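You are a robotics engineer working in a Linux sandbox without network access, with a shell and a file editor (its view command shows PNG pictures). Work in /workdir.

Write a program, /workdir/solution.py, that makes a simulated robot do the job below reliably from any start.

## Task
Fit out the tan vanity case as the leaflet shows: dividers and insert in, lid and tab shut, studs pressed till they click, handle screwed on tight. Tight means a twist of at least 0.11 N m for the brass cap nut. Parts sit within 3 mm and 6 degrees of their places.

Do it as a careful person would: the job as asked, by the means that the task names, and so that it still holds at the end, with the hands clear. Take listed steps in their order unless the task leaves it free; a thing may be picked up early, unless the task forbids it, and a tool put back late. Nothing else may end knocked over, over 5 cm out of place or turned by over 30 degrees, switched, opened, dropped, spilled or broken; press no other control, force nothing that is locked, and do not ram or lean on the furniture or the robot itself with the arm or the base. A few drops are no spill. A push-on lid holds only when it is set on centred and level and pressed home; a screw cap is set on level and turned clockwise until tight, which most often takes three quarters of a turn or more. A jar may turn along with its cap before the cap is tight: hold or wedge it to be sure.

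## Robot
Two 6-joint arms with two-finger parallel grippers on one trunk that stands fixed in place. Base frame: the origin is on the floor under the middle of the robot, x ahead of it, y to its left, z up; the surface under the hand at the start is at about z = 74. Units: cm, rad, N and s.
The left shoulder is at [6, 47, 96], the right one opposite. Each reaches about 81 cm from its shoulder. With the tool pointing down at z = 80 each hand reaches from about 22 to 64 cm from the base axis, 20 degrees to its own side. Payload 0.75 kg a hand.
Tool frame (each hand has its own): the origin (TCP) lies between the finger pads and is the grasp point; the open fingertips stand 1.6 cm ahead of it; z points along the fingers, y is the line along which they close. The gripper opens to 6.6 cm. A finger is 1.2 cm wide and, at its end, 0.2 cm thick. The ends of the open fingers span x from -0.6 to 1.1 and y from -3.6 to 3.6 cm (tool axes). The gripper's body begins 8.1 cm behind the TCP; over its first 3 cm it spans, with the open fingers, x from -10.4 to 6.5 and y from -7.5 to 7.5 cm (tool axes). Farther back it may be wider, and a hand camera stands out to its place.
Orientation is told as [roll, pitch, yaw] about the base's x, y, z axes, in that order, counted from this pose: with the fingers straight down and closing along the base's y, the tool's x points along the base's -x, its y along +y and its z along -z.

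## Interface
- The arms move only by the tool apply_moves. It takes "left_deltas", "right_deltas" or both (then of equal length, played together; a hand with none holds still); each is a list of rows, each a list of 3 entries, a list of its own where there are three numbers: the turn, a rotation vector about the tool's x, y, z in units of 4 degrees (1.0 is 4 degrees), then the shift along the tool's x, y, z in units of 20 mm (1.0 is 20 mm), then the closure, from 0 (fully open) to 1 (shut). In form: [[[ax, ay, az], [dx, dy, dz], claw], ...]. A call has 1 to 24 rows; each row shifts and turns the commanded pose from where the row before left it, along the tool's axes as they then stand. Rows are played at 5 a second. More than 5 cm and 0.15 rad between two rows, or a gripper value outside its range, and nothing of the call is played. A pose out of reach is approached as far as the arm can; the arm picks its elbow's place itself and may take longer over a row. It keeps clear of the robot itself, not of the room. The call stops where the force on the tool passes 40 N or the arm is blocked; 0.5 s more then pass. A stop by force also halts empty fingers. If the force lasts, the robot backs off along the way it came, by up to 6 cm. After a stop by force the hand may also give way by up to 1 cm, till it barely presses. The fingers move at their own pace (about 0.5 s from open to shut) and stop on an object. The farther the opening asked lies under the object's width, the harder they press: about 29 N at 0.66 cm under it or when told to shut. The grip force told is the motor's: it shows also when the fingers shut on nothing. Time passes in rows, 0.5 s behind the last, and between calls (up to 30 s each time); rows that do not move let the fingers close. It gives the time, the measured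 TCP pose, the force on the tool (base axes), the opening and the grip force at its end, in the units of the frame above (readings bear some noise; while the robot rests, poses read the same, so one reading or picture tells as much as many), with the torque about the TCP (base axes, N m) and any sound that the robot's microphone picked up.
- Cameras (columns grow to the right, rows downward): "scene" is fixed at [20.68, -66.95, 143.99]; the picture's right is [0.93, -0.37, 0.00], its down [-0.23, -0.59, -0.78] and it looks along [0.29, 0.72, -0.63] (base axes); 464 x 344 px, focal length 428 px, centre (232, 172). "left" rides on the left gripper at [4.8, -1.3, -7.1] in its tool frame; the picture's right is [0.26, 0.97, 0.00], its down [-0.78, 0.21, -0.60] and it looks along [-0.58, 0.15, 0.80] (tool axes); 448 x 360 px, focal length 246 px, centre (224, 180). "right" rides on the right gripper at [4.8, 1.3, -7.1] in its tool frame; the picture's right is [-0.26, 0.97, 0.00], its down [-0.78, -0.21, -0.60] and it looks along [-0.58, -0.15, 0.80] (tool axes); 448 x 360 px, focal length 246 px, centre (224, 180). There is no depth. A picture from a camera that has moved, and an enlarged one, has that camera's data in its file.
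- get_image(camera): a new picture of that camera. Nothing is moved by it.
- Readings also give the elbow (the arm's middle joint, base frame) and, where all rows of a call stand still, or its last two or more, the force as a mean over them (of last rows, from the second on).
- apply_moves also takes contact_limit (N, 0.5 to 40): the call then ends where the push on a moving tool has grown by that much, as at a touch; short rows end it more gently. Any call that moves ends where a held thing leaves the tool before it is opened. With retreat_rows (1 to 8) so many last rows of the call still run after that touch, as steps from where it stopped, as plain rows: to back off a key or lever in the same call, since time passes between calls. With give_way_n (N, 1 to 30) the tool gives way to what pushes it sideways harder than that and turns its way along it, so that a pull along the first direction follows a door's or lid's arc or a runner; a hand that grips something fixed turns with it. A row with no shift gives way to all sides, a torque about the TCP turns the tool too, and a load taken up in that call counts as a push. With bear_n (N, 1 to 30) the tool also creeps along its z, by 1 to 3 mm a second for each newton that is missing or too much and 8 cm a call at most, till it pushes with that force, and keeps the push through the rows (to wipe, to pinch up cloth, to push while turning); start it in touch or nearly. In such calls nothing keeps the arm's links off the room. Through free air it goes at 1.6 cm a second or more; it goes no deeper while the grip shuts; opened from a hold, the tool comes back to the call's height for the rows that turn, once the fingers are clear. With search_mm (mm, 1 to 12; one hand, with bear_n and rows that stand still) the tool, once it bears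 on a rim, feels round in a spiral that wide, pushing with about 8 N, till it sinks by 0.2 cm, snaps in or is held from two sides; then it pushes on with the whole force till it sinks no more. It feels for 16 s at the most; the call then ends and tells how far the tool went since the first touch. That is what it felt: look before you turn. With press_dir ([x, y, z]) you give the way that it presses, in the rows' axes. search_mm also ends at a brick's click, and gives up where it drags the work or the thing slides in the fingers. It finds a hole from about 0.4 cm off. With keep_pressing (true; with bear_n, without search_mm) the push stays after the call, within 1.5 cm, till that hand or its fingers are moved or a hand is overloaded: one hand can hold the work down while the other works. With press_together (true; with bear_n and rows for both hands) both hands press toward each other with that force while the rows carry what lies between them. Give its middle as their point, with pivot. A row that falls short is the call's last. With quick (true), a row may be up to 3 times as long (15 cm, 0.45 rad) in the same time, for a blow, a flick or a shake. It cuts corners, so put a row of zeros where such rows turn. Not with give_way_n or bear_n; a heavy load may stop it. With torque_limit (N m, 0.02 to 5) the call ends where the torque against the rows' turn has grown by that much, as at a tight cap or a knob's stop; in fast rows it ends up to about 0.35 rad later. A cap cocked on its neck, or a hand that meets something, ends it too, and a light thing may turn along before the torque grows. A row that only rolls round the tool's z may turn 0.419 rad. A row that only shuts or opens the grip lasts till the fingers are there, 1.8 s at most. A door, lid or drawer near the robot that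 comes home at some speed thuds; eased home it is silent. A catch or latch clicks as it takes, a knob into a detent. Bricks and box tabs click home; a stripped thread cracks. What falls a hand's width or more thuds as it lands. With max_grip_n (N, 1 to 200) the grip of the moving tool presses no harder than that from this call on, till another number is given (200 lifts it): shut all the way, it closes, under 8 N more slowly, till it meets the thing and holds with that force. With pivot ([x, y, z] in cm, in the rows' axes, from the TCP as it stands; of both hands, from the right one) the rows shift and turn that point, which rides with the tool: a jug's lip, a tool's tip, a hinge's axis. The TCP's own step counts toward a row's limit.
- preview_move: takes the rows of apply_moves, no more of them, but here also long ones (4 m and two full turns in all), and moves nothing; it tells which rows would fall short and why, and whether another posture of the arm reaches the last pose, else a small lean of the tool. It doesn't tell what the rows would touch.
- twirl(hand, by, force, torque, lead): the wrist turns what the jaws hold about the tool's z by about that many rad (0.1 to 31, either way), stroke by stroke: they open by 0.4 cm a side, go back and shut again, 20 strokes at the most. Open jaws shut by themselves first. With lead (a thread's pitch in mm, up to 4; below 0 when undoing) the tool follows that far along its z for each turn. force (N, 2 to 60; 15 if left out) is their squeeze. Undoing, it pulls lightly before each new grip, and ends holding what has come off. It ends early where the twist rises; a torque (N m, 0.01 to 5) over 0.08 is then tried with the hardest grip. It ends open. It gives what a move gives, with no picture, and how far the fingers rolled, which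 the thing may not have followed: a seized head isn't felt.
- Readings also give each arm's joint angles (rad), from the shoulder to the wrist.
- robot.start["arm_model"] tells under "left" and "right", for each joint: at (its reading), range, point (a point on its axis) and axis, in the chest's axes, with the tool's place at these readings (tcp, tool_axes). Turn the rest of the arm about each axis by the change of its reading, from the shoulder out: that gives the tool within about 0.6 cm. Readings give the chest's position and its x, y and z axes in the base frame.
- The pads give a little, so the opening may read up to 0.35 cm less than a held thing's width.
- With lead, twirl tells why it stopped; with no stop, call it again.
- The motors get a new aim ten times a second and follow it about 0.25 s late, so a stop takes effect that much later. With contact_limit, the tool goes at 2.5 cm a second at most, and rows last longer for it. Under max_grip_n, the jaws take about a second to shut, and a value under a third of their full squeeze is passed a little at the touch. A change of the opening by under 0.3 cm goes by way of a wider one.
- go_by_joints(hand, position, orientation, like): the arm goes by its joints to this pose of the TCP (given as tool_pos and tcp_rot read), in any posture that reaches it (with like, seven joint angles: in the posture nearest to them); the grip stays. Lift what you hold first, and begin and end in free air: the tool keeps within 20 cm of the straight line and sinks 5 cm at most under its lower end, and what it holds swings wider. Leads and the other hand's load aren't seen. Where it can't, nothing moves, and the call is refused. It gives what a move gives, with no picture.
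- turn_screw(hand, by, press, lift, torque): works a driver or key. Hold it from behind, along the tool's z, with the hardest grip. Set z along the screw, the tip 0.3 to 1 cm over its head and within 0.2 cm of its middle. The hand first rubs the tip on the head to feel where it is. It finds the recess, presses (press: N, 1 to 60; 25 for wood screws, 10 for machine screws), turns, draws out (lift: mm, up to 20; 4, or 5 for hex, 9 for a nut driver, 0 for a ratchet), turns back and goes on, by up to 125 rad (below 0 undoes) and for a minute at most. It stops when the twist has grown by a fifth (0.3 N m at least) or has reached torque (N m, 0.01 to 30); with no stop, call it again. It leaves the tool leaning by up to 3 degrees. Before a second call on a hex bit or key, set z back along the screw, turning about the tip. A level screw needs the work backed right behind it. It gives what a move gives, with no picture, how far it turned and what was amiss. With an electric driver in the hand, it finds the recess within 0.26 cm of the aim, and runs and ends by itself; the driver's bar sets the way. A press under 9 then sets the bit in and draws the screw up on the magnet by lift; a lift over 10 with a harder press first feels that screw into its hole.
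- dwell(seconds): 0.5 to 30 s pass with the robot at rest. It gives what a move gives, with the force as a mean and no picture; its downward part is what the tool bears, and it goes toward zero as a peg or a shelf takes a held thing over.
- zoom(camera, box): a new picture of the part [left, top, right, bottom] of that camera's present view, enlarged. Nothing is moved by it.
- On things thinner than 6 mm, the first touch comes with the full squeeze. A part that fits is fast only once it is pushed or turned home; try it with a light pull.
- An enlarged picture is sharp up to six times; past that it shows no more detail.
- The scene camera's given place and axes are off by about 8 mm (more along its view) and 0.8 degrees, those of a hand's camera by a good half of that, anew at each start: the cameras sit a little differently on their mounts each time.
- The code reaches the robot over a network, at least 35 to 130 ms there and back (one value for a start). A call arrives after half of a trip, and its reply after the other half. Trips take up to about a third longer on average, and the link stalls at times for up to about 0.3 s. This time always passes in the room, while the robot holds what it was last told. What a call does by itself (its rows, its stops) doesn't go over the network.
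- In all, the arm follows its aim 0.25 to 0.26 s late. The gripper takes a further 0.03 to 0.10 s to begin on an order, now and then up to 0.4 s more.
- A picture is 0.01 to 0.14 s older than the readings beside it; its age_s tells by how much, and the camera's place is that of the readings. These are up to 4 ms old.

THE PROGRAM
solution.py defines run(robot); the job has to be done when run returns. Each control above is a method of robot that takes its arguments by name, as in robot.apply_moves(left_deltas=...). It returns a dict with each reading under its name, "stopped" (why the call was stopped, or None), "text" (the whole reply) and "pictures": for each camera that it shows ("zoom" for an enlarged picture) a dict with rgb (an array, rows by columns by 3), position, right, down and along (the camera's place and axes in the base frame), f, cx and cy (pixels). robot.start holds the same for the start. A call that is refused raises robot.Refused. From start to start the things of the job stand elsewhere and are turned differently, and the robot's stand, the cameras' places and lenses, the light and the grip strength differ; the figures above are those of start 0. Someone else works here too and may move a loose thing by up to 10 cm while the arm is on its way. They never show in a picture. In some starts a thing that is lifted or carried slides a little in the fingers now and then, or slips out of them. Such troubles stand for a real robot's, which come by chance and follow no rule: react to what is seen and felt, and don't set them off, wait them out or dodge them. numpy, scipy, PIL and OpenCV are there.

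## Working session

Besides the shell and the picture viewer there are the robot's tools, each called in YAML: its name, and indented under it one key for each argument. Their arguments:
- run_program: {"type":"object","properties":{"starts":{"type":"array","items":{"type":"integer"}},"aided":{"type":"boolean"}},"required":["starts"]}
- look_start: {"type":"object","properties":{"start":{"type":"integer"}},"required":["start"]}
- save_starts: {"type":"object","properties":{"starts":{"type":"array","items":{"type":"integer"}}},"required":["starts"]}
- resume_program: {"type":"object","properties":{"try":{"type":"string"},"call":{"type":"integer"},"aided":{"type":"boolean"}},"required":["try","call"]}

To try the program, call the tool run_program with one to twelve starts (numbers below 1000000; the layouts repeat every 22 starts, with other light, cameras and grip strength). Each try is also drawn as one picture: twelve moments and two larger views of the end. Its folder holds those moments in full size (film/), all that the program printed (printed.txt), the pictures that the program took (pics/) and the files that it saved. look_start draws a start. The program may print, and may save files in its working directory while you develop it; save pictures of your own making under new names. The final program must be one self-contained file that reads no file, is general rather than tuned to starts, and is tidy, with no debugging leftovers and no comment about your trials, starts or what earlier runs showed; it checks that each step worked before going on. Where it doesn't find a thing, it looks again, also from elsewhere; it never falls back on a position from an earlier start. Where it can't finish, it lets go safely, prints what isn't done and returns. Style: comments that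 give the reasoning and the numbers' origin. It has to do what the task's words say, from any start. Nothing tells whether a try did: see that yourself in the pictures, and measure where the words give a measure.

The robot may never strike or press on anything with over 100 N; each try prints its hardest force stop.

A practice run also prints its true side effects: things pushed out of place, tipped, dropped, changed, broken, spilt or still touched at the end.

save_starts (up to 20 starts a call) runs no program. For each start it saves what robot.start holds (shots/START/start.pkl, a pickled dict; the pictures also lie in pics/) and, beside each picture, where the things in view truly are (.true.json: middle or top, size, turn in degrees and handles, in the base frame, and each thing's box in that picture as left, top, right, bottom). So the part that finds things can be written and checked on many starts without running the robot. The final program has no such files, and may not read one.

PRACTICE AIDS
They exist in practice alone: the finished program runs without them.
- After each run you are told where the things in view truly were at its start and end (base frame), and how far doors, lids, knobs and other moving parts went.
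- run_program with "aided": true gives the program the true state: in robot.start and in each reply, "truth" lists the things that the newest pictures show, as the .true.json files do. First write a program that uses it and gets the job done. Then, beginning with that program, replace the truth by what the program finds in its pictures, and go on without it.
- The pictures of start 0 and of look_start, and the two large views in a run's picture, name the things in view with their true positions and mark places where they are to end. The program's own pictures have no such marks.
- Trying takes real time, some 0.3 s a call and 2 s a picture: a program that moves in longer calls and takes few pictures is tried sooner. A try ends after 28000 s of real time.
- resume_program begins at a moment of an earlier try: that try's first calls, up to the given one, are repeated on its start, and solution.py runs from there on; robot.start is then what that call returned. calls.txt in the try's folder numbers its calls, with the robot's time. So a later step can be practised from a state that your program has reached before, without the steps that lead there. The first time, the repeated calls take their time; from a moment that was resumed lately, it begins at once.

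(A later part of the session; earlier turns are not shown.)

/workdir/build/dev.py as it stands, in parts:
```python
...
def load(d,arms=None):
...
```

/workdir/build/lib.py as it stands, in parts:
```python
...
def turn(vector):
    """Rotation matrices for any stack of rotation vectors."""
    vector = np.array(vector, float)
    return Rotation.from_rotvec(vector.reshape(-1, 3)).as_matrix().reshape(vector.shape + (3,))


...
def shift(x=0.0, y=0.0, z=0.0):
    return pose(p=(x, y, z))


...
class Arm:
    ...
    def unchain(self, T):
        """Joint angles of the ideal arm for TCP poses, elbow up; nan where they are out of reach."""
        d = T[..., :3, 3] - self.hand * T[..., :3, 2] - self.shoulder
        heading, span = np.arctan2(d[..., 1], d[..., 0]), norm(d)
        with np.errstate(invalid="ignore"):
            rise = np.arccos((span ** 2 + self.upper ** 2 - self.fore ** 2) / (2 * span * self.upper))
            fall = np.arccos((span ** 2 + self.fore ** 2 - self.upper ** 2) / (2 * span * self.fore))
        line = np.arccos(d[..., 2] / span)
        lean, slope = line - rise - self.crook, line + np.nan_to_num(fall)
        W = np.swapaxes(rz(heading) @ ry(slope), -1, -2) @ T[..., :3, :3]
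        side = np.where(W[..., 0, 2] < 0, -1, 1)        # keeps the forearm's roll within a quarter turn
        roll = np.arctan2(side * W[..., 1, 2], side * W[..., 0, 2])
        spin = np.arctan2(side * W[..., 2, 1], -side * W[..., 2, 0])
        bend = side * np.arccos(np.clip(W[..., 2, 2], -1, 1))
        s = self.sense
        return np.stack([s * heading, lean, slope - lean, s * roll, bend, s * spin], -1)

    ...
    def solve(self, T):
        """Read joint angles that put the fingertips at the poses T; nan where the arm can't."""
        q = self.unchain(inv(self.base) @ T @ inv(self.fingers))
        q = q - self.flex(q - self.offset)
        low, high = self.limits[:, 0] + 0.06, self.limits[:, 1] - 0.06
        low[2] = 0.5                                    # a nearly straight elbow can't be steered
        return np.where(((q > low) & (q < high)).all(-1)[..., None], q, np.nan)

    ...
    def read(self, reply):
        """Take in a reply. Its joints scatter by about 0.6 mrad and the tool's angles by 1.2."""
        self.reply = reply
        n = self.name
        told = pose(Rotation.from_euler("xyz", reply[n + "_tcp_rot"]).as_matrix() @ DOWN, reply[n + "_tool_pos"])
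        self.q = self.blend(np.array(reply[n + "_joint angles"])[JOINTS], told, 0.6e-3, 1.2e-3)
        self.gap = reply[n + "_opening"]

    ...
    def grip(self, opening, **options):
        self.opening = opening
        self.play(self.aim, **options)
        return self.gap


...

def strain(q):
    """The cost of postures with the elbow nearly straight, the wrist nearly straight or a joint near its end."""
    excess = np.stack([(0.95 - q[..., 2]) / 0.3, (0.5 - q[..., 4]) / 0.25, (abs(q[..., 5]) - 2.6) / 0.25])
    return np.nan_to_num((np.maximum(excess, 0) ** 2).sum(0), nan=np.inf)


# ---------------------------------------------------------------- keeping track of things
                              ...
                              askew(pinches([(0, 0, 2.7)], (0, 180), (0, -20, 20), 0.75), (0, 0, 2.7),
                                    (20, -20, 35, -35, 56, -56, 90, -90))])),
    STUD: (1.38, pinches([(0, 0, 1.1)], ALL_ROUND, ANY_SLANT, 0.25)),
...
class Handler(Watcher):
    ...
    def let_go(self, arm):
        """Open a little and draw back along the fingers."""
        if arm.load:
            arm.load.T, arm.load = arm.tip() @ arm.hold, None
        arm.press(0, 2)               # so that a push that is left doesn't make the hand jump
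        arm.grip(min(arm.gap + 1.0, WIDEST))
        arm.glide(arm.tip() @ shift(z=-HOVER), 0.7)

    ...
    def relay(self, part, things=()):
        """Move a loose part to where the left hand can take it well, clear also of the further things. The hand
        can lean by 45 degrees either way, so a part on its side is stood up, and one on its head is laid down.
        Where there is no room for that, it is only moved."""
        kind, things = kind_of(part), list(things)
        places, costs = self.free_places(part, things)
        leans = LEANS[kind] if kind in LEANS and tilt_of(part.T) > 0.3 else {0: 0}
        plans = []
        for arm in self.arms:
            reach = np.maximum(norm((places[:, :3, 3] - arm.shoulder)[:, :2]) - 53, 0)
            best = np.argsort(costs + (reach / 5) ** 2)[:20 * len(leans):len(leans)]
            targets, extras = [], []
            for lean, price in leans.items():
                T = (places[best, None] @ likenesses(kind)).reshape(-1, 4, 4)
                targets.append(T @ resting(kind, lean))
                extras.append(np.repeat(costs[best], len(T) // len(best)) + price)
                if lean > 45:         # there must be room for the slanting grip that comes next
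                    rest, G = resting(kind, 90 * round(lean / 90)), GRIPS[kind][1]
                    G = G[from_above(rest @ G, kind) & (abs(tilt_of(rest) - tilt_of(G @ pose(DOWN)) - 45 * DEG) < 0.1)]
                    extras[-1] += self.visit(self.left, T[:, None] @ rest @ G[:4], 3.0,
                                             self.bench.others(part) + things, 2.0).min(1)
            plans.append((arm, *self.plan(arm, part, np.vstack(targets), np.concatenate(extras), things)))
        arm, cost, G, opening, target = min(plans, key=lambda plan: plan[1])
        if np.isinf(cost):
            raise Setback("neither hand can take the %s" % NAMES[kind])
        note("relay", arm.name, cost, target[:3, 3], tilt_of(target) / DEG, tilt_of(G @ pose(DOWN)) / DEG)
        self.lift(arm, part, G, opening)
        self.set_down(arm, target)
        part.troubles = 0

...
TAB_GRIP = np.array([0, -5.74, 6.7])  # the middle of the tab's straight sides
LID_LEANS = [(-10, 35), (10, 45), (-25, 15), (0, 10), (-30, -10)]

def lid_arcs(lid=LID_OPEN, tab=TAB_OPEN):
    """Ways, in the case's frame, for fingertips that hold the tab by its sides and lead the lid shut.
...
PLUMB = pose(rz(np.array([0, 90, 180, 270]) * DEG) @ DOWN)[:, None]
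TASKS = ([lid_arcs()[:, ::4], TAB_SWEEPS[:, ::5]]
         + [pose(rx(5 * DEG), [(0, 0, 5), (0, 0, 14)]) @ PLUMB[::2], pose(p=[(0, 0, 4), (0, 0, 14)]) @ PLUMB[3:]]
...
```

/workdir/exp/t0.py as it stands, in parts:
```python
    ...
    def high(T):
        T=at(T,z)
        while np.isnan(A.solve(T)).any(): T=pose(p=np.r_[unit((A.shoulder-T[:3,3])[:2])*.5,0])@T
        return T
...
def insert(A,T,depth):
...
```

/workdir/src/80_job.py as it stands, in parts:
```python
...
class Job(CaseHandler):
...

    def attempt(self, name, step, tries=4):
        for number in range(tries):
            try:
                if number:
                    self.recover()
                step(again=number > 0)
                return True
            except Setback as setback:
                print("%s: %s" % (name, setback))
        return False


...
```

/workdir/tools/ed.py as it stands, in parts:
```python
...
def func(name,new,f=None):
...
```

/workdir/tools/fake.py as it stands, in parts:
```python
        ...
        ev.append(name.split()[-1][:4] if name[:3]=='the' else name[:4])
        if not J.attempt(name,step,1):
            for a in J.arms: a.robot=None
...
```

```bash
cd /workdir; cat > tmp/e.py <<'E'
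import sys; sys.path.insert(0,'/workdir/tools'); from ed import *
sub('''            best = np.argsort(costs + (reach / 5) ** 2)[:20 * len(leans):len(leans)]
''','''            best = np.argsort(costs + (reach / 5) ** 2)[ranks]
''')
sub('''        plans = []
        for arm in self.arms:
            reach''','''        # Besides the best places some poorer ones are tried, for a hand that must come in aslant.
        plans, ranks = [], np.unique(np.geomspace(1, len(places) / 5, 40).astype(int)) - 1
        for arm in self.arms:
            reach''')
sub('''LID_LEANS = [(-10, 35), (10, 45), (-25, 15), (0, 10), (-30, -10)]''','''LID_LEANS = [(-10, 35), (10, 45), (-25, 15), (10, 25), (0, 10), (-30, -10)]''')
sub('''TASKS = ([lid_arcs()[:, ::4], TAB_SWEEPS[:, ::5]]''','''TASKS = ([np.hstack([ways[:, :1] @ shift(z=-HOVER), ways]) for ways in (lid_arcs()[:, ::4], TAB_SWEEPS[:, ::5])]''')
func('strain','''def strain(q):
    """The cost of postures with the elbow or the wrist nearly straight, or a joint near the end of its use."""
    excess = np.stack([(0.95 - q[..., 2]) / 0.3, (abs(q[..., 3]) - 1.25) / 0.2, (0.5 - q[..., 4]) / 0.25,
                       (abs(q[..., 5]) - 2.6) / 0.25])
    return np.nan_to_num((np.maximum(excess, 0) ** 2).sum(0), nan=np.inf)
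''')
E
python tmp/e.py; sed -i 's/if not J.attempt(name,step,1):/if not J.attempt(name,step,2):/' tools/fake.py; tools/fk 1 12 13 14 15 16 17 18 19 20 21 23 24 26 27 28 29 30 31 32 33 0 2>&1 | cut -c1-220
```

```text
stud 4: no loose stud was found
stud 4: no loose stud was found
031_start1 stan l1 divi 2 divi 2 inse 0 lid tab stud 0 stud 0 stud inf r1 0 stud coll 0 coll inf r9 1 hand 0 cap  0 cap  inf l6 1 | 1216 s, cpu 18
033_start13 stan divi 2 divi 2 inse 0 lid tab stud 1 stud 2 stud 4 stud inf r1 1 coll 0 coll inf r2 1 hand 0 cap  inf r1 0 cap  inf r1 0 | 1067 s, cpu 17
033_start15 stan divi 2 divi 2 inse 0 lid tab stud 0 stud 1 stud inf r1 0 stud 0 coll 0 coll 3 hand 0 cap  0 cap  inf l4 0 | 924 s, cpu 16
033_start17 stan divi 2 divi 2 inse 0 lid tab stud 1 stud 2 stud inf r1 0 stud inf r1 0 coll inf r1 1 coll inf r6 1 hand 0 cap  0 cap  inf r2 0 | 1053 s, cpu 17
033_start19 stan l4 divi 2 divi 2 inse 1 lid tab stud 0 stud 2 stud 3 stud inf r1 0 coll 0 coll inf r1 1 hand 0 cap  0 cap  inf r1 0 | 1066 s, cpu 23
Traceback (most recent call last):
  File "<stdin>", line 48, in <module>
  File "/workdir/build/lib.py", line 2364, in attempt
    step(again=number > 0)
    ~~~~^^^^^^^^^^^^^^^^^^
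  File "/workdir/build/lib.py", line 2246, in fit_on_posts
    self.fetch(kind, shift(*at, SEATS[kind] + 0.5) @ likenesses(kind))
    ~~~~~~~~~~^^^^^^^^^^^^^^^^^^^^^^^^^^^^^^^^^^^^^^^^^^^^^^^^^^^^^^^^
  File "/workdir/build/lib.py", line 1733, in fetch
    self.relay(part)
    ~~~~~~~~~~^^^^^^
  File "/workdir/build/lib.py", line 1702, in relay
    self.lift(arm, part, G, opening)
    ~~~~~~~~~^^^^^^^^^^^^^^^^^^^^^^^
  File "/workdir/build/lib.py", line 1633, in lift
    self.pick(arm, part, G, opening, GRIPS[kind_of(part)][0])
    ~~~~~~~~~^^^^^^^^^^^^^^^^^^^^^^^^^^^^^^^^^^^^^^^^^^^^^^^^
  File "/workdir/build/lib.py", line 1611, in pick
    self.bench.go(arm, part.T @ G @ shift(z=-HOVER))
    ~~~~~~~~~~~~~^^^^^^^^^^^^^^^^^^^^^^^^^^^^^^^^^^^
  File "/workdir/build/lib.py", line 1215, in go
    arm.follow(self.route(arm, goal), 2.5 if arm.load else 3.5)
    ~~~~~~~~~~^^^^^^^^^^^^^^^^^^^^^^^^^^^^^^^^^^^^^^^^^^^^^^^^^
  File "/workdir/build/lib.py", line 267, in follow
    self.play(self.aims_along(path, pace))
    ~~~~~~~~~^^^^^^^^^^^^^^^^^^^^^^^^^^^^^
  File "/workdir/build/lib.py", line 239, in play
    if not self.send(aims, **options):
           ~~~~~~~~~^^^^^^^^^^^^^^^^^
  File "/workdir/build/lib.py", line 236, in send
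    return all(self.call(self.rows(part), **options) for part in np.array_split(aims, -(-len(aims) // 24)))
  File "/workdir/build/lib.py", line 236, in <genexpr>
    return all(self.call(self.rows(part), **options) for part in np.array_split(aims, -(-len(aims) // 24)))
               ~~~~~~~~~^^^^^^^^^^^^^^^^^^^^^^^^^^^^
  File "/workdir/build/lib.py", line 222, in call
    self.read(self.robot.apply_moves(**{self.name + "_deltas": rows}, **options))
              ~~~~~~~~~~~~~~~~~~~~~~^^^^^^^^^^^^^^^^^^^^^^^^^^^^^^^^^^^^^^^^^^^^
  File "<stdin>", line 18, in apply_moves
AssertionError: ('jump', array([ 0.68,  0.97,  1.22, -1.57,  0.15, -3.04]), array([ 0.68,  0.93,  1.21,  1.56, -0.12,  0.11]))
033_start12 stan l2 divi 2 divi 2 inse 0 lid tab stud 0 stud 1 stud 3 stud 3 coll 1 coll 8 r2 2 hand 0 cap  inf l4 0 cap  inf l6 0 | 991 s, cpu 15
033_start14 stan l3 divi 2 divi 2 inse 0 lid tab stud 0 stud 1 stud 2 stud inf r1 0 coll 1 coll 3 hand 0 cap  0 cap  inf l5 1 | 1002 s, cpu 16
033_start16 stan l5 divi 2 divi 2 inse 0 lid tab stud 1 stud 6 r1 0 stud inf r3 0 stud inf r1 0 coll inf r1 1 coll inf r4 1 hand 0 cap  inf r0 0 cap  inf r1 0 | 1170 s, cpu 20
033_start18 divi 2 divi 2 inse 0 lid tab stud 0 stud 0 stud 2 stud inf l14 inf l10 6 coll 1 coll 8 r4 1 hand 0 cap  0 cap  inf l5 inf l1 2 | 996 s, cpu 16
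standing the case within reach: neither hand can take the insert
033_start20 stan l1 divi 2 divi 2 inse 0 lid tab stud 1 stud 3 stud 5 stud inf r1 0 coll 1 coll inf r1 1 hand 0 cap  inf r2 1 cap  inf r1 0 | 1093 s, cpu 27
032_start23 stan l2 divi 2 divi 2 inse 0 lid tab stud 0 stud 0 stud 3 stud inf r1 0 coll 0 coll inf r9 1 hand 0 cap  0 cap  inf l4 0 | 1063 s, cpu 21
032_start26 stan l2 divi 2 divi 2 inse 0 lid tab stud 3 stud 3 stud inf r1 0 stud inf r3 0 coll inf r5 1 coll inf r2 1 hand 0 cap  inf r0 0 cap  inf r2 0 | 1192 s, cpu 27
032_start28 stan divi 2 divi 2 inse 0 lid tab stud 0 stud 0 stud 2 stud 3 coll 0 coll 0 hand 0 cap  0 cap  2 | 838 s, cpu 16
032_start30 stan l2 divi 2 divi 2 inse 0 lid tab stud 0 stud 10 r2 0 stud inf r1 0 stud inf r1 0 coll 7 r1 1 coll inf r1 1 hand 0 cap  inf r4 0 cap  inf r1 0 | 1197 s, cpu 23
032_start32 stan l2 divi 2 divi inf l1 2 inse 0 lid tab stud 0 stud 0 stud 3 stud inf r1 0 coll 0 coll 1 hand 0 cap  0 cap  inf r1 0 | 1028 s, cpu 18
stud 4: no loose stud was found
stud 4: no loose stud was found
031_start0 stan l1 divi 2 divi 2 inse 0 lid tab stud 2 stud inf r1 0 stud inf r2 0 stud coll 1 coll inf r1 0 hand 1 cap  inf r1 0 cap  inf r5 0 | 1305 s, cpu 20
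```

```bash
cd /workdir/build; cat > ../tmp/a.py <<'E'
import pickle,glob,numpy as np
for f in sorted(glob.glob('/workdir/runs/03*/log.pkl')):
    log=pickle.load(open(f,'rb')); out=[]
    for h in('left','right'):
        Q=np.array([[i]+r[h+'_joint angles'] for i,(n,k,r) in enumerate(log) if 'left_tool_pos' in r])
        m=(Q[:,6]<.25)|(abs(Q[:,5])>1.35)
        if m.any(): out.append((h,int(m.sum()),Q[m,0][[0,-1]].astype(int).tolist(),Q[m,6].min(),abs(Q[m,5]).max()))
    if out: print(f.split('/')[-2],*out)
E
python - <../tmp/a.py
```

```text
031_start1 ('left', 4, [255, 258], np.float64(0.599), np.float64(1.576))
031_start2 ('right', 1, [1263, 1263], np.float64(0.131), np.float64(0.393))
032_start23 ('left', 1, [547, 547], np.float64(0.171), np.float64(0.105))
032_start29 ('left', 1, [486, 486], np.float64(0.414), np.float64(1.351))
033_start12 ('left', 1, [452, 452], np.float64(0.525), np.float64(1.4))
033_start13 ('left', 1, [239, 239], np.float64(0.115), np.float64(0.602))
033_start14 ('left', 4, [459, 462], np.float64(0.796), np.float64(1.372))
033_start19 ('left', 2, [256, 257], np.float64(0.744), np.float64(1.37))
033_start20 ('right', 5, [379, 383], np.float64(0.791), np.float64(1.382))
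```

```bash
cd /workdir; grep -n unchain src/*; cat > tmp/e.py <<'E'
import sys; sys.path.insert(0,'/workdir/tools'); from ed import *
sub('''        side = np.where(W[..., 0, 2] < 0, -1, 1)        # keeps the forearm's roll within a quarter turn
        roll = np.arctan2(side * W[..., 1, 2], side * W[..., 0, 2])
        spin = np.arctan2(side * W[..., 2, 1], -side * W[..., 2, 0])
        bend = side * np.arccos(np.clip(W[..., 2, 2], -1, 1))
''','''        roll, spin = np.arctan2(W[..., 1, 2], W[..., 0, 2]), np.arctan2(W[..., 2, 1], -W[..., 2, 0])
        bend = np.arccos(np.clip(W[..., 2, 2], -1, 1))
''')
sub('''        low[2] = 0.5                                    # a nearly straight elbow can't be steered
''','''        # A nearly straight elbow or wrist can't be steered, and the forearm's roll is kept within a quarter turn.
        low[2:5], high[3] = (0.5, -1.6, 0.15), 1.6
''')
sub('''(20, -20, 35, -35, 56, -56, 90, -90))])),''','''np.outer((20, 35, 45, 55, 90), (1, -1)).ravel())])),''')
E
python tmp/e.py; tools/fk 21 18 24 27 29 31 33 11 2>&1 | cut -c1-220
```

```text
src/10_arm.py:47:    def unchain(self, T):
src/10_arm.py:80:        q = self.unchain(inv(self.base) @ T @ inv(self.fingers))
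033_start18 divi 2 divi 2 inse 0 lid tab stud 0 stud 0 stud 2 stud inf l14 inf l10 6 coll 1 coll 8 r4 1 hand 0 cap  0 cap  inf l5 inf l1 5 | 990 s, cpu 16
032_start27 stan divi 2 divi 2 inse 0 lid tab stud 0 stud 0 stud 0 stud inf r3 0 coll 4 coll 5 hand 0 cap  inf r1 0 cap  inf r2 0 | 969 s, cpu 16
032_start31 stan divi 2 divi 2 inse 0 lid tab stud 0 stud 0 stud 1 stud 3 coll 0 coll 9 l11 1 hand 0 cap  0 cap  inf r6 0 | 940 s, cpu 16
collar 2: neither hand can take the collar
collar 2: neither hand can take the collar
031_start11 divi 2 divi 2 inse 0 lid tab stud 0 stud 1 stud 2 stud 3 coll 0 coll inf inf hand 0 cap  0 cap  0 | 792 s, cpu 10
033_start21 stan l3 divi 2 divi 2 inse 0 lid tab stud 0 stud 0 stud 0 stud 1 coll 4 coll 10 r2 2 hand 19 l19 0 cap  0 cap  inf l9 inf l4 inf l0 0 | 1087 s, cpu 23
032_start24 stan divi 2 divi 2 inse 0 lid tab stud 1 stud 0 stud 0 stud inf l11 6 coll 3 coll 7 r2 1 hand 0 cap  inf r1 0 cap  inf r4 0 | 1030 s, cpu 19
032_start29 stan l0 divi 2 divi 2 inse 0 lid tab stud 0 stud 0 stud 0 stud inf r1 0 coll 0 coll inf r2 0 hand 0 cap  0 cap  inf r1 0 | 1012 s, cpu 18
032_start33 divi 2 divi 2 inse 0 lid tab stud 0 stud 1 stud 1 stud 2 coll 0 coll 1 hand 0 cap  0 cap  1 | 800 s, cpu 9
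```

```bash
cd /workdir; tools/dev "tries=4,ck={21:'033_start21/ck_0487.pkl',13:'033_start13/ck_0101.pkl',15:'033_start15/ck_0446.pkl'}[S],last={21:13,13:4,15:13}[S]"; ls runs | tail -12
```

```text
/workdir/frozen/080831
032_start32
032_start33
033_start12
033_start13
033_start14
033_start15
033_start16
033_start17
033_start18
033_start19
033_start20
033_start21
```

resume_program:
  try: "033_start13"
  call: 101
  aided: true

```text
start 13: the program ran to its end; ended at 416 s after 137 calls; force stops 0; side effects: none; picture: runs/034_start13/film.png
truly, at the start (base frame, cm): tan vanity case middle [42.5, 6.4, 77.9], turned 26.0 degrees; long divider middle [44.0, 36.6, 76.8], turned 15.0 degrees; short divider middle [45.1, 32.4, 76.8], turned 15.0 degrees; cream jewellery insert middle [24.6, 9.5, 75.3], turned 90.0 degrees; leather handle middle [49.2, 20.6, 75.5], turned 163.0 degrees; brass handle collar middle [53.5, -26.7, 74.3], turned -126.0 degrees; brass handle collar middle [26.1, -4.5, 74.3], turned 153.0 degrees; brass cap nut middle [43.7, -28.5, 75.0], turned -7.0 degrees; brass cap nut middle [46.2, -5.7, 75.0], turned 156.0 degrees; brass corner stud middle [59.9, 3.1, 74.8], turned -58.0 degrees; brass corner stud middle [24.7, -11.7, 74.8], turned 47.0 degrees; brass corner stud middle [26.3, -22.0, 74.8], turned 13.0 degrees; brass corner stud middle [33.8, -5.3, 74.8], turned 29.0 degrees; closing tab middle [38.5, 14.7, 94.7], turned to 85.0 degrees (shut 0.0, open 100.0); vanity case lid middle [39.3, 13.1, 87.1], turned to 102.0 degrees (shut 0.0, open 102.0); fittings board middle [40.5, -14.5, 74.5], turned -90.0 degrees
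truly, at the end (base frame, cm): tan vanity case middle [38.3, 10.2, 77.9], turned -96.0 degrees; cream jewellery insert middle [38.4, 10.1, 80.2], turned -96.0 degrees; leather handle middle [49.2, 20.6, 75.5], turned 163.0 degrees; brass handle collar middle [53.5, -26.7, 74.3], turned -126.0 degrees; brass handle collar middle [26.1, -4.5, 74.3], turned 153.0 degrees; brass cap nut middle [46.2, -5.7, 75.0], turned 156.0 degrees; brass corner stud middle [59.9, 3.1, 74.8], turned -58.0 degrees; brass corner stud middle [24.7, -11.7, 74.8], turned 47.0 degrees; brass corner stud middle [26.3, -22.0, 74.8], turned 13.0 degrees; brass corner stud middle [33.8, -5.3, 74.8], turned 29.0 degrees; brown oil bottle middle [30.8, 43.3, 77.3], turned -90.0 degrees; white cleaner bottle middle [30.8, 49.3, 77.7], turned -90.0 degrees; white paint trough middle [28.7, -39.5, 75.5], turned -90.0 degrees; grey suede eraser middle [24.8, 46.3, 75.5], turned -94.0 degrees; roller cheek middle [43.5, -40.5, 76.3], turned -90.0 degrees; trough lid middle [27.5, -50.8, 75.2], turned -90.0 degrees
truly, parts that move: closing tab turns from 0 (shut) to 100 (open) degrees: 85 at the start, 85 to 85.1 on the way, 85.1 at the end; vanity case lid turns from 0 (shut) to 102 (open) degrees: 102 at the start, 102 to 102 on the way, 102 at the end
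```

```bash
cd /workdir; tools/o 034_start13 0 260 | grep -E "worked|sits|^[a-z]|!!|hold|pushed" | cut -c1-170 | head -30
```

```text
#119 217s hold [0.17 0.23 0.18 0.12 -0.09 -0.07] [1.37 0.48 -0.04] Lo[37.87 10.4 85.41] y-96.2 t4 (true [38.2 10.3 85.5] y-96.0 t4)
#127 227s worked -0.02 [0.08 -0.46 -0.25 -0.13 0.19 -0.44] [-0.3, -1.0, 2.5]
#128 227s hold [0.22 0.2 0.16 0.23 -0.1 -0.08] [0.4 1.99 1.45] Lo[37.94 10.06 82.42] y-96.4 t4 (true [38.3 10 82.7] y-96.0 t4)
#129 228s worked -0.02 [-0.1 -0.33 -0.05 0.46 0.03 -0.11] [1.1, -1.1, 1.6]
#130 229s worked -0.01 [0.57 -0.38 -0.17 -0.4 -0.09 0.14] [-0.1, 0.4, 2.3]
#131 230s worked 0.03 [-0.57 1.38 0.32 0.08 0.2 0.15] [-0.3, 1.6, 3.2]
#132 230s hold [0.3 0.25 0.21 0.16 -0.1 -0.1] [0.01 -0.06 -0.02] Lo[37.87 10.25 80] y-95.9 t4 (true [38.2 10.1 80.2] y-96.0 t5)
#139 242s sits [0.48 0.45 0.23 0.21 0.21 0.19] [-0.19 0.02 0.6] 0.35 Lo[38 10.09 76.8] y-96.3 t0 (true [38.4 10.1 76.7] y-96.0 t0)
#153 268s hold [0.31 0.31 0.29 0.23 -0.06 -0.07] [-0.19 -0.05 0.15] Sh[37.97 10.3 85.81] y-5.7 t1 (true [38.3 10.3 85.9] y174.0 t1)
#159 276s worked 0.15 [-0.93 -1.96 1.48 -0.4 0.05 -0.26] [0.4, -0.7, 3.1]
#160 276s hold [0.33 0.3 0.26 0.22 -0.06 -0.04] [-0.19 -0.05 0.14] Sh[37.92 9.88 82.88] y-6.1 t0 (true [38.3 9.9 82.9] y174.0 t0)
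#162 278s worked -0.05 [-0.68 -1.12 -0.56 0.11 0.24 -0.21] [-0.2, 0.2, 2.2]
#165 281s worked -0.35 [-0.67 0.2 -3.54 0.33 0.16 -0.03] [1.1, -1.3, 2.0]
#168 285s worked -0.03 [0.14 -0.35 -0.34 -0.21 0.1 0.13] [-0.1, -0.8, 3.0]
#169 285s hold [0.15 0.11 0.07 -0.07 -0.12 -0.11] [0 0 0] Sh[38.02 10.01 77.62] y-5.8 t0 (true [38.4 10 77.7] y174.0 t0)
#177 298s sits [0.39 0.38 0.38] [0.06 0.46 -0.08] 0.10 Sh[38 10.11 76.75] y-6.1 t0 (true [38.4 10.1 76.7] y174.0 t0)
the insert: the insert is not where it was
#218 386s hold [0.46 0.44 0.4 0.34 0.26 -0.03] [0.14 0.74 0.5] In[38.02 10.15 84.63] y84.3 t1 (true [38.4 10.2 84.8] y-96.0 t0)
#225 396s worked 0.12 [0.09 -0.44 1.3 -0.43 -0.2 0.11] [-1.8, 3.1, 1.1]
#226 396s hold [0.45 0.42 0.38 0.4 -0.02 -0.03] [0.05 0.08 0.17] In[38.04 10.11 81.96] y84.4 t1 (true [38.4 10.1 82.1] y-96.0 t2)
#228 399s worked 0.11 [0 -0.58 1.14 0.08 -0.05 0.08] [-0.9, 0.4, 2.4]
#229 399s hold [0.33 0.34 0.32 0.33 0 -0.02] [-0.34 -1.83 -1.13] In[38.06 10.08 80.5] y84.1 t1 (true [38.4 10.1 80.5] y-96.0 t1)
#237 412s sits [0.45 0.44] [-1.3 -0.74 0.25] 0.30 In[38 9.99 80.27] y84.2 t0 (true [38.4 10.1 80.2] y-96.0 t0)
```

resume_program:
  try: "033_start21"
  call: 487
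  aided: true

```text
start 21: the program ran to its end; ended at 1054 s after 171 calls; force stops 0; side effects: none; picture: runs/035_start21/film.png
truly, at the start (base frame, cm): tan vanity case middle [57.2, 23.0, 77.9], turned 88.0 degrees; long divider middle [41.9, 42.9, 76.8], turned 25.0 degrees; short divider middle [43.7, 38.9, 76.8], turned 25.0 degrees; cream jewellery insert middle [42.0, 21.3, 75.3], turned 84.0 degrees; leather handle middle [63.5, 3.6, 75.5], turned -117.0 degrees; brass handle collar middle [44.8, -13.6, 74.3], turned -27.0 degrees; brass handle collar middle [39.0, -12.1, 74.3], turned -13.0 degrees; brass cap nut middle [32.9, 20.1, 75.0], turned -156.0 degrees; brass cap nut middle [26.5, 0.0, 74.9], turned -86.0 degrees; brass corner stud middle [26.3, -13.9, 74.8], turned -15.0 degrees; brass corner stud middle [24.5, -5.1, 74.8], turned 162.0 degrees; closing tab middle [48.0, 23.4, 94.7], turned to 85.0 degrees (shut 0.0, open 100.0); vanity case lid middle [49.7, 23.3, 87.1], turned to 102.0 degrees (shut 0.0, open 102.0); fittings board middle [38.0, -2.1, 74.5], turned -84.0 degrees; roller cheek middle [43.5, -23.5, 76.3], turned -90.0 degrees; divider stand middle [42.8, 40.9, 75.0], turned -65.0 degrees
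truly, at the end (base frame, cm): tan vanity case middle [47.5, 27.2, 77.9], turned -156.0 degrees; leather handle middle [32.4, 20.5, 75.1], turned -37.0 degrees; brass handle collar middle [42.0, 24.8, 83.6], turned -120.0 degrees; brass handle collar middle [53.0, 29.5, 83.6], turned 30.0 degrees; brass cap nut middle [33.0, 20.4, 75.0], turned -155.0 degrees; brass cap nut middle [26.5, 0.0, 74.9], turned -86.0 degrees; brass corner stud middle [42.2, 20.5, 83.5], turned 9.0 degrees; brass corner stud middle [39.0, 28.0, 83.5], turned -113.0 degrees; trough lid middle [27.5, -40.8, 75.2], turned -90.0 degrees; brown oil bottle middle [30.8, 53.3, 77.3], turned -90.0 degrees; vanity case lid middle [47.5, 27.2, 82.5], turned to -0.0 degrees (shut 0.0, open 102.0); white paint trough middle [28.7, -29.5, 75.5], turned -90.0 degrees; roller base middle [41.2, -43.0, 78.0], turned -90.0 degrees; divider stand middle [42.8, 40.9, 75.0], turned -66.0 degrees; roller cheek middle [43.5, -30.5, 76.3], turned -90.0 degrees; white cleaner bottle middle [30.8, 59.3, 77.7], turned -90.0 degrees
truly, parts that move: closing tab turns from 0 (shut) to 100 (open) degrees: 85 at the start, 0 to 100 on the way, 0 at the end; vanity case lid turns from 0 (shut) to 102 (open) degrees: 102 at the start, -0 to 102 on the way, -0 at the end
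```

```bash
cd /workdir; tools/o 035_start21 0 2600 | grep -v missed | cut -c1-190 | head -50
```

```text
#487 0s ===== 13 the handle cpu 1
#491 779s confirm 0.72 Ha[64.05 3.14 75.53] y63.0 t0 (true [63.5 3.6 75.5] y-117.0 t0)
#491 779s fetch 18.81 55.00
#491 779s relay left 20.73 [30 12 74] 0.00 55.00
#493 784s hover 0.64 [-2.06 0.2 0.16 0.06 -0.62 0.11] Ha[63.83 3.15 75.54] y63.2 t1 (true [63.5 3.6 75.5] y-117.0 t0)
#500 791s settle 4 [2.1 -1.58 3.35 0.82 -0.27 0.17]
#501 792s grip 0.48
#505 800s hold [0.31 0.29 0.27 0.19 0.13 0.02] [-0.53 -0.28 0.29] Ha[30.36 11.89 78.01] y150.5 t1 (true [29.5 11.8 78] y-31.0 t35)
#510 805s dip 4 0.58 [0.18 -0.26 0 -0.55 0.44 -0.13]
#519 820s confirm 0.07 Ha[30.23 11.74 76.13] y146.1 t2 (true [28.8 14.1 75.1] y-15.0 t101)
#531 842s confirm 0.55 Ha[29.46 13.93 75.15] y-15.6 t100 (true [28.8 14.1 75.1] y-15.0 t101)
#531 842s fetch inf 90.00
#531 842s relay left 15.64 [32 14 74.74] 35.00 90.00
#534 850s hover 0.62 [0.15 -0.24 0.33 -0.1 -0.03 -0.16] Ha[29.47 13.91 75.18] y-15.8 t100 (true [28.8 14.1 75.1] y-15.0 t101)
#537 853s settle 1 [0.29 0.15 0.51 0.18 -0 0.05]
#538 854s grip 0.48
#542 865s hold [0.38 0.35 0.35 0.4 0.23 0.13] [0.67 2.53 12.19] Ha[32.41 14.87 78.31] y160.4 t35 (true [31.9 14.9 78.3] y151.0 t35)
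#550 875s dip 6 0.63 [-0.24 -0.8 0.43 -0.49 -0.2 0.37]
#559 890s confirm 0.01 Ha[32.62 14.36 76.44] y149.7 t34 (true [32.5 19.1 75.1] y165.0 t101)
#571 910s confirm 0.64 Ha[33.22 18.9 75.12] y-15.4 t100 (true [32.5 19.1 75.1] y165.0 t101)
#571 910s fetch inf 90.00
#571 910s relay left 16.48 [32 14 74.74] 35.00 90.00
#573 916s hover 0.58 [0.38 -0.83 0.49 -0.2 -0.01 -0.15] Ha[33.25 18.81 75.18] y-15.6 t100 (true [32.5 19.1 75.1] y165.0 t101)
#580 923s settle 4 [2.41 0.14 0.64 -0.48 -0.18 0.26]
#581 924s grip 0.48
#585 936s hold [0.41 0.38 0.41 0.35 0.25 0.1] [0.46 0.08 0.17] Ha[32.48 14.73 78.51] y150.2 t35 (true [32 14.9 78.4] y-30.0 t35)
#588 939s dip 2 0.29 [-0.09 -0.15 0 -0.84 -0.88 -0.02]
#596 952s confirm 0.01 Ha[32.53 14.58 76.11] y150.0 t35 (true [28.8 13 75.1] y-32.0 t101)
#608 972s confirm 0.62 Ha[29.39 12.94 75.06] y147.6 t100 (true [28.8 13 75.1] y-32.0 t101)
#608 972s fetch inf 90.00
#608 972s relay left 17.38 [32 14 74.74] 35.00 90.00
#610 976s hover 0.65 [1.35 -1.34 -0.43 0.2 0.26 -0.2] Ha[29.53 12.8 75.02] y147.4 t100 (true [28.8 13 75.1] y-32.0 t101)
#617 983s settle 4 [2.72 -2.46 2.21 -1.47 -1.6 -0.04]
#618 984s grip 0.48
#621 991s hold [0.45 0.35 0.37 0.36 0.2 0.09] [0.91 -0.09 0.19] Ha[32.36 14.69 78.56] y150.2 t35 (true [31.5 15 78.5] y-30.0 t35)
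#627 998s dip 5 0.50 [-0.28 0.36 0 -0.1 0.02 0.09]
the handle: the handle can't be taken as it must be held
#635 1010s confirm 0.01 Ha[32.55 14.97 76.14] y151.9 t36 (true [32.4 20.5 75.1] y-37.0 t101)
#647 1031s confirm 0.60 Ha[33.05 20.35 75.09] y-37.1 t101 (true [32.4 20.5 75.1] y-37.0 t101)
#647 1031s fetch inf False
the handle: neither hand can take the handle
#652 1040s confirm 0.64 Ha[33.06 20.34 75.11] y-37.2 t101 (true [32.4 20.5 75.1] y-37.0 t101)
#652 1040s fetch inf False
the handle: neither hand can take the handle
#657 1049s confirm 0.63 Ha[33.07 20.35 75.1] y-37.2 t101 (true [32.4 20.5 75.1] y-37.0 t101)
#657 1049s fetch inf False
the handle: neither hand can take the handle
#657 1049s FAILED the handle
#658 1054s ===== end cpu 16
#658 1054s end cpu 16
```

```bash
cd /workdir/build; cat > ../tools/tr.py <<'E'
# truth of a named thing per call: tr.py RUN name a b [offset]
import pickle,sys
run,name,a,b=sys.argv[1:5]; n0=int(sys.argv[5]) if len(sys.argv)>5 else 0
log=pickle.load(open('/workdir/runs/%s/log.pkl'%run,'rb'))
for i,(n,k,r) in enumerate(log):
    if int(a)<=i+n0<=int(b) and n=='apply_moves':
        h='left' if 'left_deltas' in k else 'right'
        print(i+n0,r[h+'_tool_pos'],r[h+'_opening'],[(t['centre'],t.get('yaw'),t.get('tilt')) for t in r.get('truth') or [] if name in t['name']])
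E
python ../tools/tr.py 035_start21 "leather handle" 510 515 487; python ../tools/tr.py 035_start21 "leather handle" 550 555 487;  python ../tools/tr.py 035_start21 "leather handle" 588 593 487
```

```text
510 [29.74, 12.48, 77.88] 0.48 [([29.2, 11.6, 76.1], -32.0, 36)]
511 [29.73, 12.58, 77.71] 0.48 [([29.2, 11.7, 76.0], -32.0, 35)]
512 [29.82, 12.4, 77.8] 0.48 [([29.3, 11.5, 76.1], -32.0, 35)]
513 [29.84, 12.4, 77.81] 1.48 [([29.0, 11.0, 75.9], -32.0, 24)]
514 [28.67, 9.89, 79.46] 1.48 [([27.8, 8.5, 77.6], -32.0, 24)]
515 [23.32, 14.54, 90.41] 6.59 [([28.8, 14.1, 75.1], -15.0, 101)]
550 [32.15, 15.97, 78.31] 0.48 [([31.9, 14.4, 76.7], 141.0, 35)]
551 [32.19, 15.89, 78.11] 0.48 [([31.9, 14.3, 76.5], 139.0, 35)]
552 [32.19, 15.89, 78.1] 0.48 [([31.9, 14.3, 76.5], 139.0, 35)]
553 [32.18, 15.9, 78.01] 1.48 [([31.9, 14.3, 76.0], 142.0, 20)]
554 [30.11, 13.85, 80.12] 1.48 [([29.9, 12.2, 78.1], 143.0, 21)]
555 [25.38, 14.12, 91.07] 6.59 [([32.5, 19.1, 75.1], 165.0, 101)]
588 [32.08, 16.09, 77.85] 0.48 [([32.0, 14.8, 76.2], -30.0, 35)]
589 [32.14, 16.11, 77.71] 0.48 [([32.0, 14.8, 76.0], -30.0, 35)]
590 [32.14, 16.11, 77.71] 0.48 [([32.0, 14.8, 76.0], -30.0, 35)]
591 [32.15, 16.09, 77.71] 1.48 [([31.7, 14.2, 75.9], -30.0, 25)]
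592 [30.9, 13.69, 79.48] 1.48 [([30.4, 11.9, 77.7], -30.0, 25)]
593 [25.35, 17.36, 90.53] 6.59 [([28.8, 13.0, 75.1], -32.0, 101)]
```

```bash
cd /workdir; cat > tmp/e.py <<'E'
import sys; sys.path.insert(0,'/workdir/tools'); from ed import *
sub('''        """Open a little and draw back along the fingers."""''','''        """Open a little and draw back along the fingers. A finger that lies under the part must drop well clear."""''')
sub('''        arm.grip(min(arm.gap + 1.0, WIDEST))''','''        arm.grip(min(arm.gap + 1.0 + 3 * abs(arm.tip()[2, 1]), WIDEST))''')
E
python tmp/e.py; tools/dev "tries=4,ck={21:'033_start21/ck_0487.pkl',13:'033_start13/ck_0101.pkl',15:'033_start15/ck_0446.pkl'}[S],last={21:13,13:4,15:13}[S]"
```

```text
/workdir/frozen/083232
```

resume_program:
  try: "033_start21"
  call: 487
  aided: true

```text
start 21: the program ran to its end; ended at 881 s after 71 calls; force stops 0; side effects: none; picture: runs/036_start21/film.png
truly, at the start (base frame, cm): tan vanity case middle [57.2, 23.0, 77.9], turned 88.0 degrees; long divider middle [41.9, 42.9, 76.8], turned 25.0 degrees; short divider middle [43.7, 38.9, 76.8], turned 25.0 degrees; cream jewellery insert middle [42.0, 21.3, 75.3], turned 84.0 degrees; leather handle middle [63.5, 3.6, 75.5], turned -117.0 degrees; brass handle collar middle [44.8, -13.6, 74.3], turned -27.0 degrees; brass handle collar middle [39.0, -12.1, 74.3], turned -13.0 degrees; brass cap nut middle [32.9, 20.1, 75.0], turned -156.0 degrees; brass cap nut middle [26.5, 0.0, 74.9], turned -86.0 degrees; brass corner stud middle [26.3, -13.9, 74.8], turned -15.0 degrees; brass corner stud middle [24.5, -5.1, 74.8], turned 162.0 degrees; closing tab middle [48.0, 23.4, 94.7], turned to 85.0 degrees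 (shut 0.0, open 100.0); vanity case lid middle [49.7, 23.3, 87.1], turned to 102.0 degrees (shut 0.0, open 102.0); fittings board middle [38.0, -2.1, 74.5], turned -84.0 degrees; roller cheek middle [43.5, -23.5, 76.3], turned -90.0 degrees; divider stand middle [42.8, 40.9, 75.0], turned -65.0 degrees
truly, at the end (base frame, cm): tan vanity case middle [47.5, 27.2, 77.9], turned -156.0 degrees; leather handle middle [47.6, 27.2, 85.4], turned 24.0 degrees; brass handle collar middle [42.0, 24.8, 83.6], turned -120.0 degrees; brass handle collar middle [53.0, 29.5, 83.6], turned 30.0 degrees; brass cap nut middle [32.9, 20.1, 75.0], turned -156.0 degrees; brass cap nut middle [26.5, 0.0, 74.9], turned -86.0 degrees; brass corner stud middle [52.7, 34.0, 83.5], turned -67.0 degrees; brass corner stud middle [42.2, 20.5, 83.5], turned 9.0 degrees; brass corner stud middle [56.0, 26.5, 83.5], turned -8.0 degrees; brass corner stud middle [39.0, 28.0, 83.5], turned -113.0 degrees; closing tab middle [45.2, 32.5, 80.8], turned to 0.0 degrees (shut 0.0, open 100.0); trough lid middle [27.5, -40.8, 75.2], turned -90.0 degrees; brown oil bottle middle [30.8, 53.3, 77.3], turned -90.0 degrees; white paint trough middle [28.7, -29.5, 75.5], turned -90.0 degrees; vanity case lid middle [47.5, 27.2, 82.5], turned to -0.0 degrees (shut 0.0, open 102.0); roller base middle [41.2, -43.0, 78.0], turned -90.0 degrees
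truly, parts that move: closing tab turns from 0 (shut) to 100 (open) degrees: 85 at the start, 0 to 85 on the way, 0 at the end; vanity case lid turns from 0 (shut) to 102 (open) degrees: 102 at the start, -0 to 102 on the way, -0 at the end
```

```bash
cd /workdir; tools/o 036_start21 0 2600 | grep -E "confirm|relay|grip|sits|^[a-z]|!!|peck" | cut -c1-170 | head -30
```

```text
#491 779s confirm 0.71 Ha[64.06 3.15 75.52] y63.1 t0 (true [63.5 3.6 75.5] y-117.0 t0)
#491 779s relay left 20.71 [30 12 74] 0.00 55.00
#501 792s grip 0.48
#519 820s confirm 0.04 Ha[30.12 11.82 75.89] y151.3 t3 (true [27.5 8.2 75.5] y22.0 t0)
#531 841s confirm 0.72 Ha[28.11 8.1 75.63] y21.3 t0 (true [27.5 8.2 75.5] y22.0 t0)
#540 851s grip 1.48
#548 863s peck -0.74 [-1.31 -0.08 -7.41 0.25 0.73 -0.04] [-3.9, 1.3, 0.6]
#557 876s sits [0.59 0.58] [0.24 -0.82 1.31] 0.26 Ha[48.32 26.91 85.51] y23.0 t0 (true [47.6 27.2 85.4] y24.0 t0)
```

```bash
cd /workdir; cat tools/mk; cat > tools/final <<'E'
#!/bin/bash
# the self-contained program: the library without its notes
cd /workdir; tools/mk; grep -v -E '^\s*note\(' build/lib.py > solution.py
python -c "import ast;ast.parse(open('solution.py').read())"; grep -n -E '\bnote\(' solution.py; wc -l solution.py; awk 'length>120' solution.py | wc -l
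E
chmod +x tools/final; tools/final; sed -n 1,45p solution.py
```

```text
#!/bin/bash
cd /workdir; cat src/*.py > build/lib.py
2348 solution.py
11
"""Fit out the vanity case: dividers, insert, lid, tab, studs, collars, handle and cap nuts.

Units are cm, rad and N. A pose is a 4 x 4 matrix in the base frame.
"""
import itertools
from functools import partial

import cv2
import numpy as np
from scipy import linalg, ndimage
from scipy.spatial import ConvexHull
from scipy.spatial.transform import Rotation

TABLE = 74.0                          # height of the work surface, as the task gives it
DOWN = np.diag([-1.0, 1.0, -1.0])     # tool axes with the fingers straight down
UP = np.array([0.0, 0.0, 1.0])
DEG = np.pi / 180


class Setback(Exception):
    """A step did not work out; it may be tried again after a fresh look."""


# ---------------------------------------------------------------- geometry

def turn(vector):
    """Rotation matrices for any stack of rotation vectors."""
    vector = np.array(vector, float)
    return Rotation.from_rotvec(vector.reshape(-1, 3)).as_matrix().reshape(vector.shape + (3,))


def turn_vector(R):
    return Rotation.from_matrix(R.reshape(-1, 3, 3)).as_rotvec().reshape(R.shape[:-1])


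def rx(angle):
    return turn(np.multiply.outer(angle, [1, 0, 0]))


def ry(angle):
    return turn(np.multiply.outer(angle, [0, 1, 0]))


def rz(angle):
    return turn(np.multiply.outer(angle, [0, 0, 1]))
```

```bash
cd /workdir; for s in 28 30; do grep -B14 -A1 "did not get tight" runs/032_start$s/out.txt | grep -E "twists|stroke|tight" | cut -c1-200; grep -A30 "did not get tight" runs/032_start$s/out.txt | grep twists | head -2| cut -c1-200; done; grep -h twists runs/033*/out.txt | cut -d' ' -f5- | cut -c1-90 | head -50
```

```text
#676 1160s stroke 28.20 1.64 [0.08, 0.17, 0.01] [-6.28 -0.17 11.08]
#683 1172s stroke 33.68 1.67 [-0.04, 0.04, 0.02] [-6.36 -0.26 10.99]
#690 1184s stroke 37.79 1.67 [-0.07, 0.15, 0.04] [-5.85 -0.37 10.91]
#707 1200s twists 8 [-0.03 -0.03 0.05 0.07 0.07 0.09 0.09 0.07] 1.64 [5.0, -3.8, 12.9]
#722 1214s twists 8 [0.04 0.08 0.05 0.04 -0.09 0.11 0.11 0.18] 1.61 [-2.5, 1.0, 10.0]
#739 1231s twists 8 [0.1 0.12 0.04 0.05 -0.02 -0.01 0.09 0.17] 1.58 [-0.9, 2.1, 12.8]
#756 1248s twists 8 [0.1 0.11 0.1 0.1 0.1 0.04 0.02 0.11] 1.61 [0.0, 1.1, 6.9]
cap nut 1: the cap nut did not get tight
#784 1283s twists 8 [0.02 0.11 0.21 0.17 0.22 0.15 0.19 0.12] 1.71 [7.1, -3.8, 11.2]
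#799 1297s twists 8 [0.09 0.1 0.06 -0 -0.07 0.07 0.18 0.29] 1.61 [0.7, -1.1, 7.3]
#718 1189s stroke 27.04 1.72 [0.17, 0.1, -0.03] [-6.18 -0.12 11]
#725 1202s stroke 32.53 1.60 [-0.07, -0.04, 0.03] [-6.47 -0.06 11.19]
#732 1214s stroke 37.79 1.65 [0.1, 0.14, 0.01] [-6.47 -0.19 11.06]
#748 1230s twists 8 [0.09 0.05 0.09 0.09 0.12 0.1 0.12 0.13] 1.60 [3.9, -2.1, 10.2]
#765 1246s twists 8 [0.15 0.11 0.12 0.08 0.08 -0.01 -0.07 0.14] 1.60 [0.5, -0.7, 5.3]
#782 1262s twists 8 [0.16 0.1 0.11 0.1 0.1 0.03 0.01 0.08] 1.60 [2.1, -0.5, 5.7]
#797 1276s twists 8 [0.19 0.13 0.12 0.17 0.08 0.1 0.03 0.04] 1.61 [1.7, 0.1, 6.8]
cap nut 1: the cap nut did not get tight
#826 1312s twists 8 [0.03 0.04 0.16 0.16 0.15 0.2 0.16 0.17] 1.71 [0.1, 1.4, 5.0]
#841 1326s twists 8 [0.04 0.02 0.08 -0.01 0.09 0.11 0.21 0.17] 1.67 [0.7, -0.8, 4.9]
[0.11 0.15 0.16 0.22 0.25] 1.59 [5.5, -2.6, 9.7]
[0.04 0.06 0.05 0.04 0.05 0.11 0.1 0.05] 1.68 [2.1, -0.4, 8.2]
[0.11 0.04 -0.01 0.05 0.15 0.17 0.22 0.28] 1.59 [2.3, -0.4, 10.5]
[-0.1 0.01 -0.01 0.08 0.12 0.13 0.13 0.16] 1.60 [8.3, -3.9, 11.8]
[-0.01 0.23 0.22 0.3] 1.56 [1.1, 0.6, 8.7]
[0.03 0.04 0.01 -0.01 0.02 0.05 -0.05 -0.02] 1.66 [-0.5, 0.3, 7.7]
[0.14 0.16 0.11 0.21 0.18 0.16 0.06 0.12] 1.66 [-1.7, 1.2, 10.8]
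[0.04 -0.01 -0.06 -0 0.15 0.16 0.31] 1.60 [3.0, -3.2, 9.2]
[0.19 0.16 0.09 0.12 0.09 0.11 0.21 0.32] 1.57 [1.9, -1.3, 6.1]
[0.26 0.28 0.27] 1.65 [0.6, 0.9, 9.0]
[0.05 0.08 0.1 0.04 0.08 0.09 0.11 0.11] 1.69 [-0.2, 0.6, 12.2]
[0.09 0.12 0.09 0.05 0.12 0.16 0.19 0.27] 1.58 [-4.8, 4.0, 9.6]
[0.02 0.05 0.04 0.02 -0.02 0.06 -0.01 0.07] 1.66 [-1.8, 1.5, 11.5]
[0.1 0.15 0.2 0.23 0.24] 1.58 [-0.1, -0.6, 9.2]
[0.14 0.16 0.14 0.3] 1.57 [-0.2, 1.6, 14.2]
[0.15 0.25 0.22] 1.65 [-2.0, 1.1, 7.3]
[0.09 0.13 0.15 0.14 0.17 0.17 0.23 0.2] 1.68 [-1.1, 0.9, 15.4]
[0.15 0.09 0.03 0.05 -0.03 0.03 0.18 0.23] 1.57 [0.8, 1.6, 7.4]
[0.24 0.19 0.2] 1.66 [1.1, -0.2, 10.8]
[0.17 0.25 0.29] 1.66 [-3.1, 2.7, 9.0]
[0.09 0.1 0.08 0.09 0.19 0.18 0.23 0.18] 1.66 [1.7, -1.3, 12.9]
[0.24 0.24 0.28] 1.61 [-1.9, 2.3, 10.8]
[0.08 0.11 0.19 0.1 0.1 0.09 0.13 0.11] 1.64 [1.4, -2.6, 10.1]
[0.17 0.12 0.18 0.21 0.22] 1.66 [-1.2, 1.0, 9.2]
[0.08 0.15 0.15 0.2 0.22 0.23] 1.66 [-3.4, 1.4, 11.7]
[0.06 0.1 0.19 0.26 0.21] 1.66 [-0.3, -0.5, 9.3]
[0.14 0.22 0.3] 1.66 [1.3, -1.9, 8.8]
```

```bash
cd /workdir; sed -i 's/def attempt(self, name, step, tries=4):/def attempt(self, name, step, tries=5):/' src/80_job.py; tools/dev "tries=5,go_on=False"
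```

```text
/workdir/frozen/083553
```

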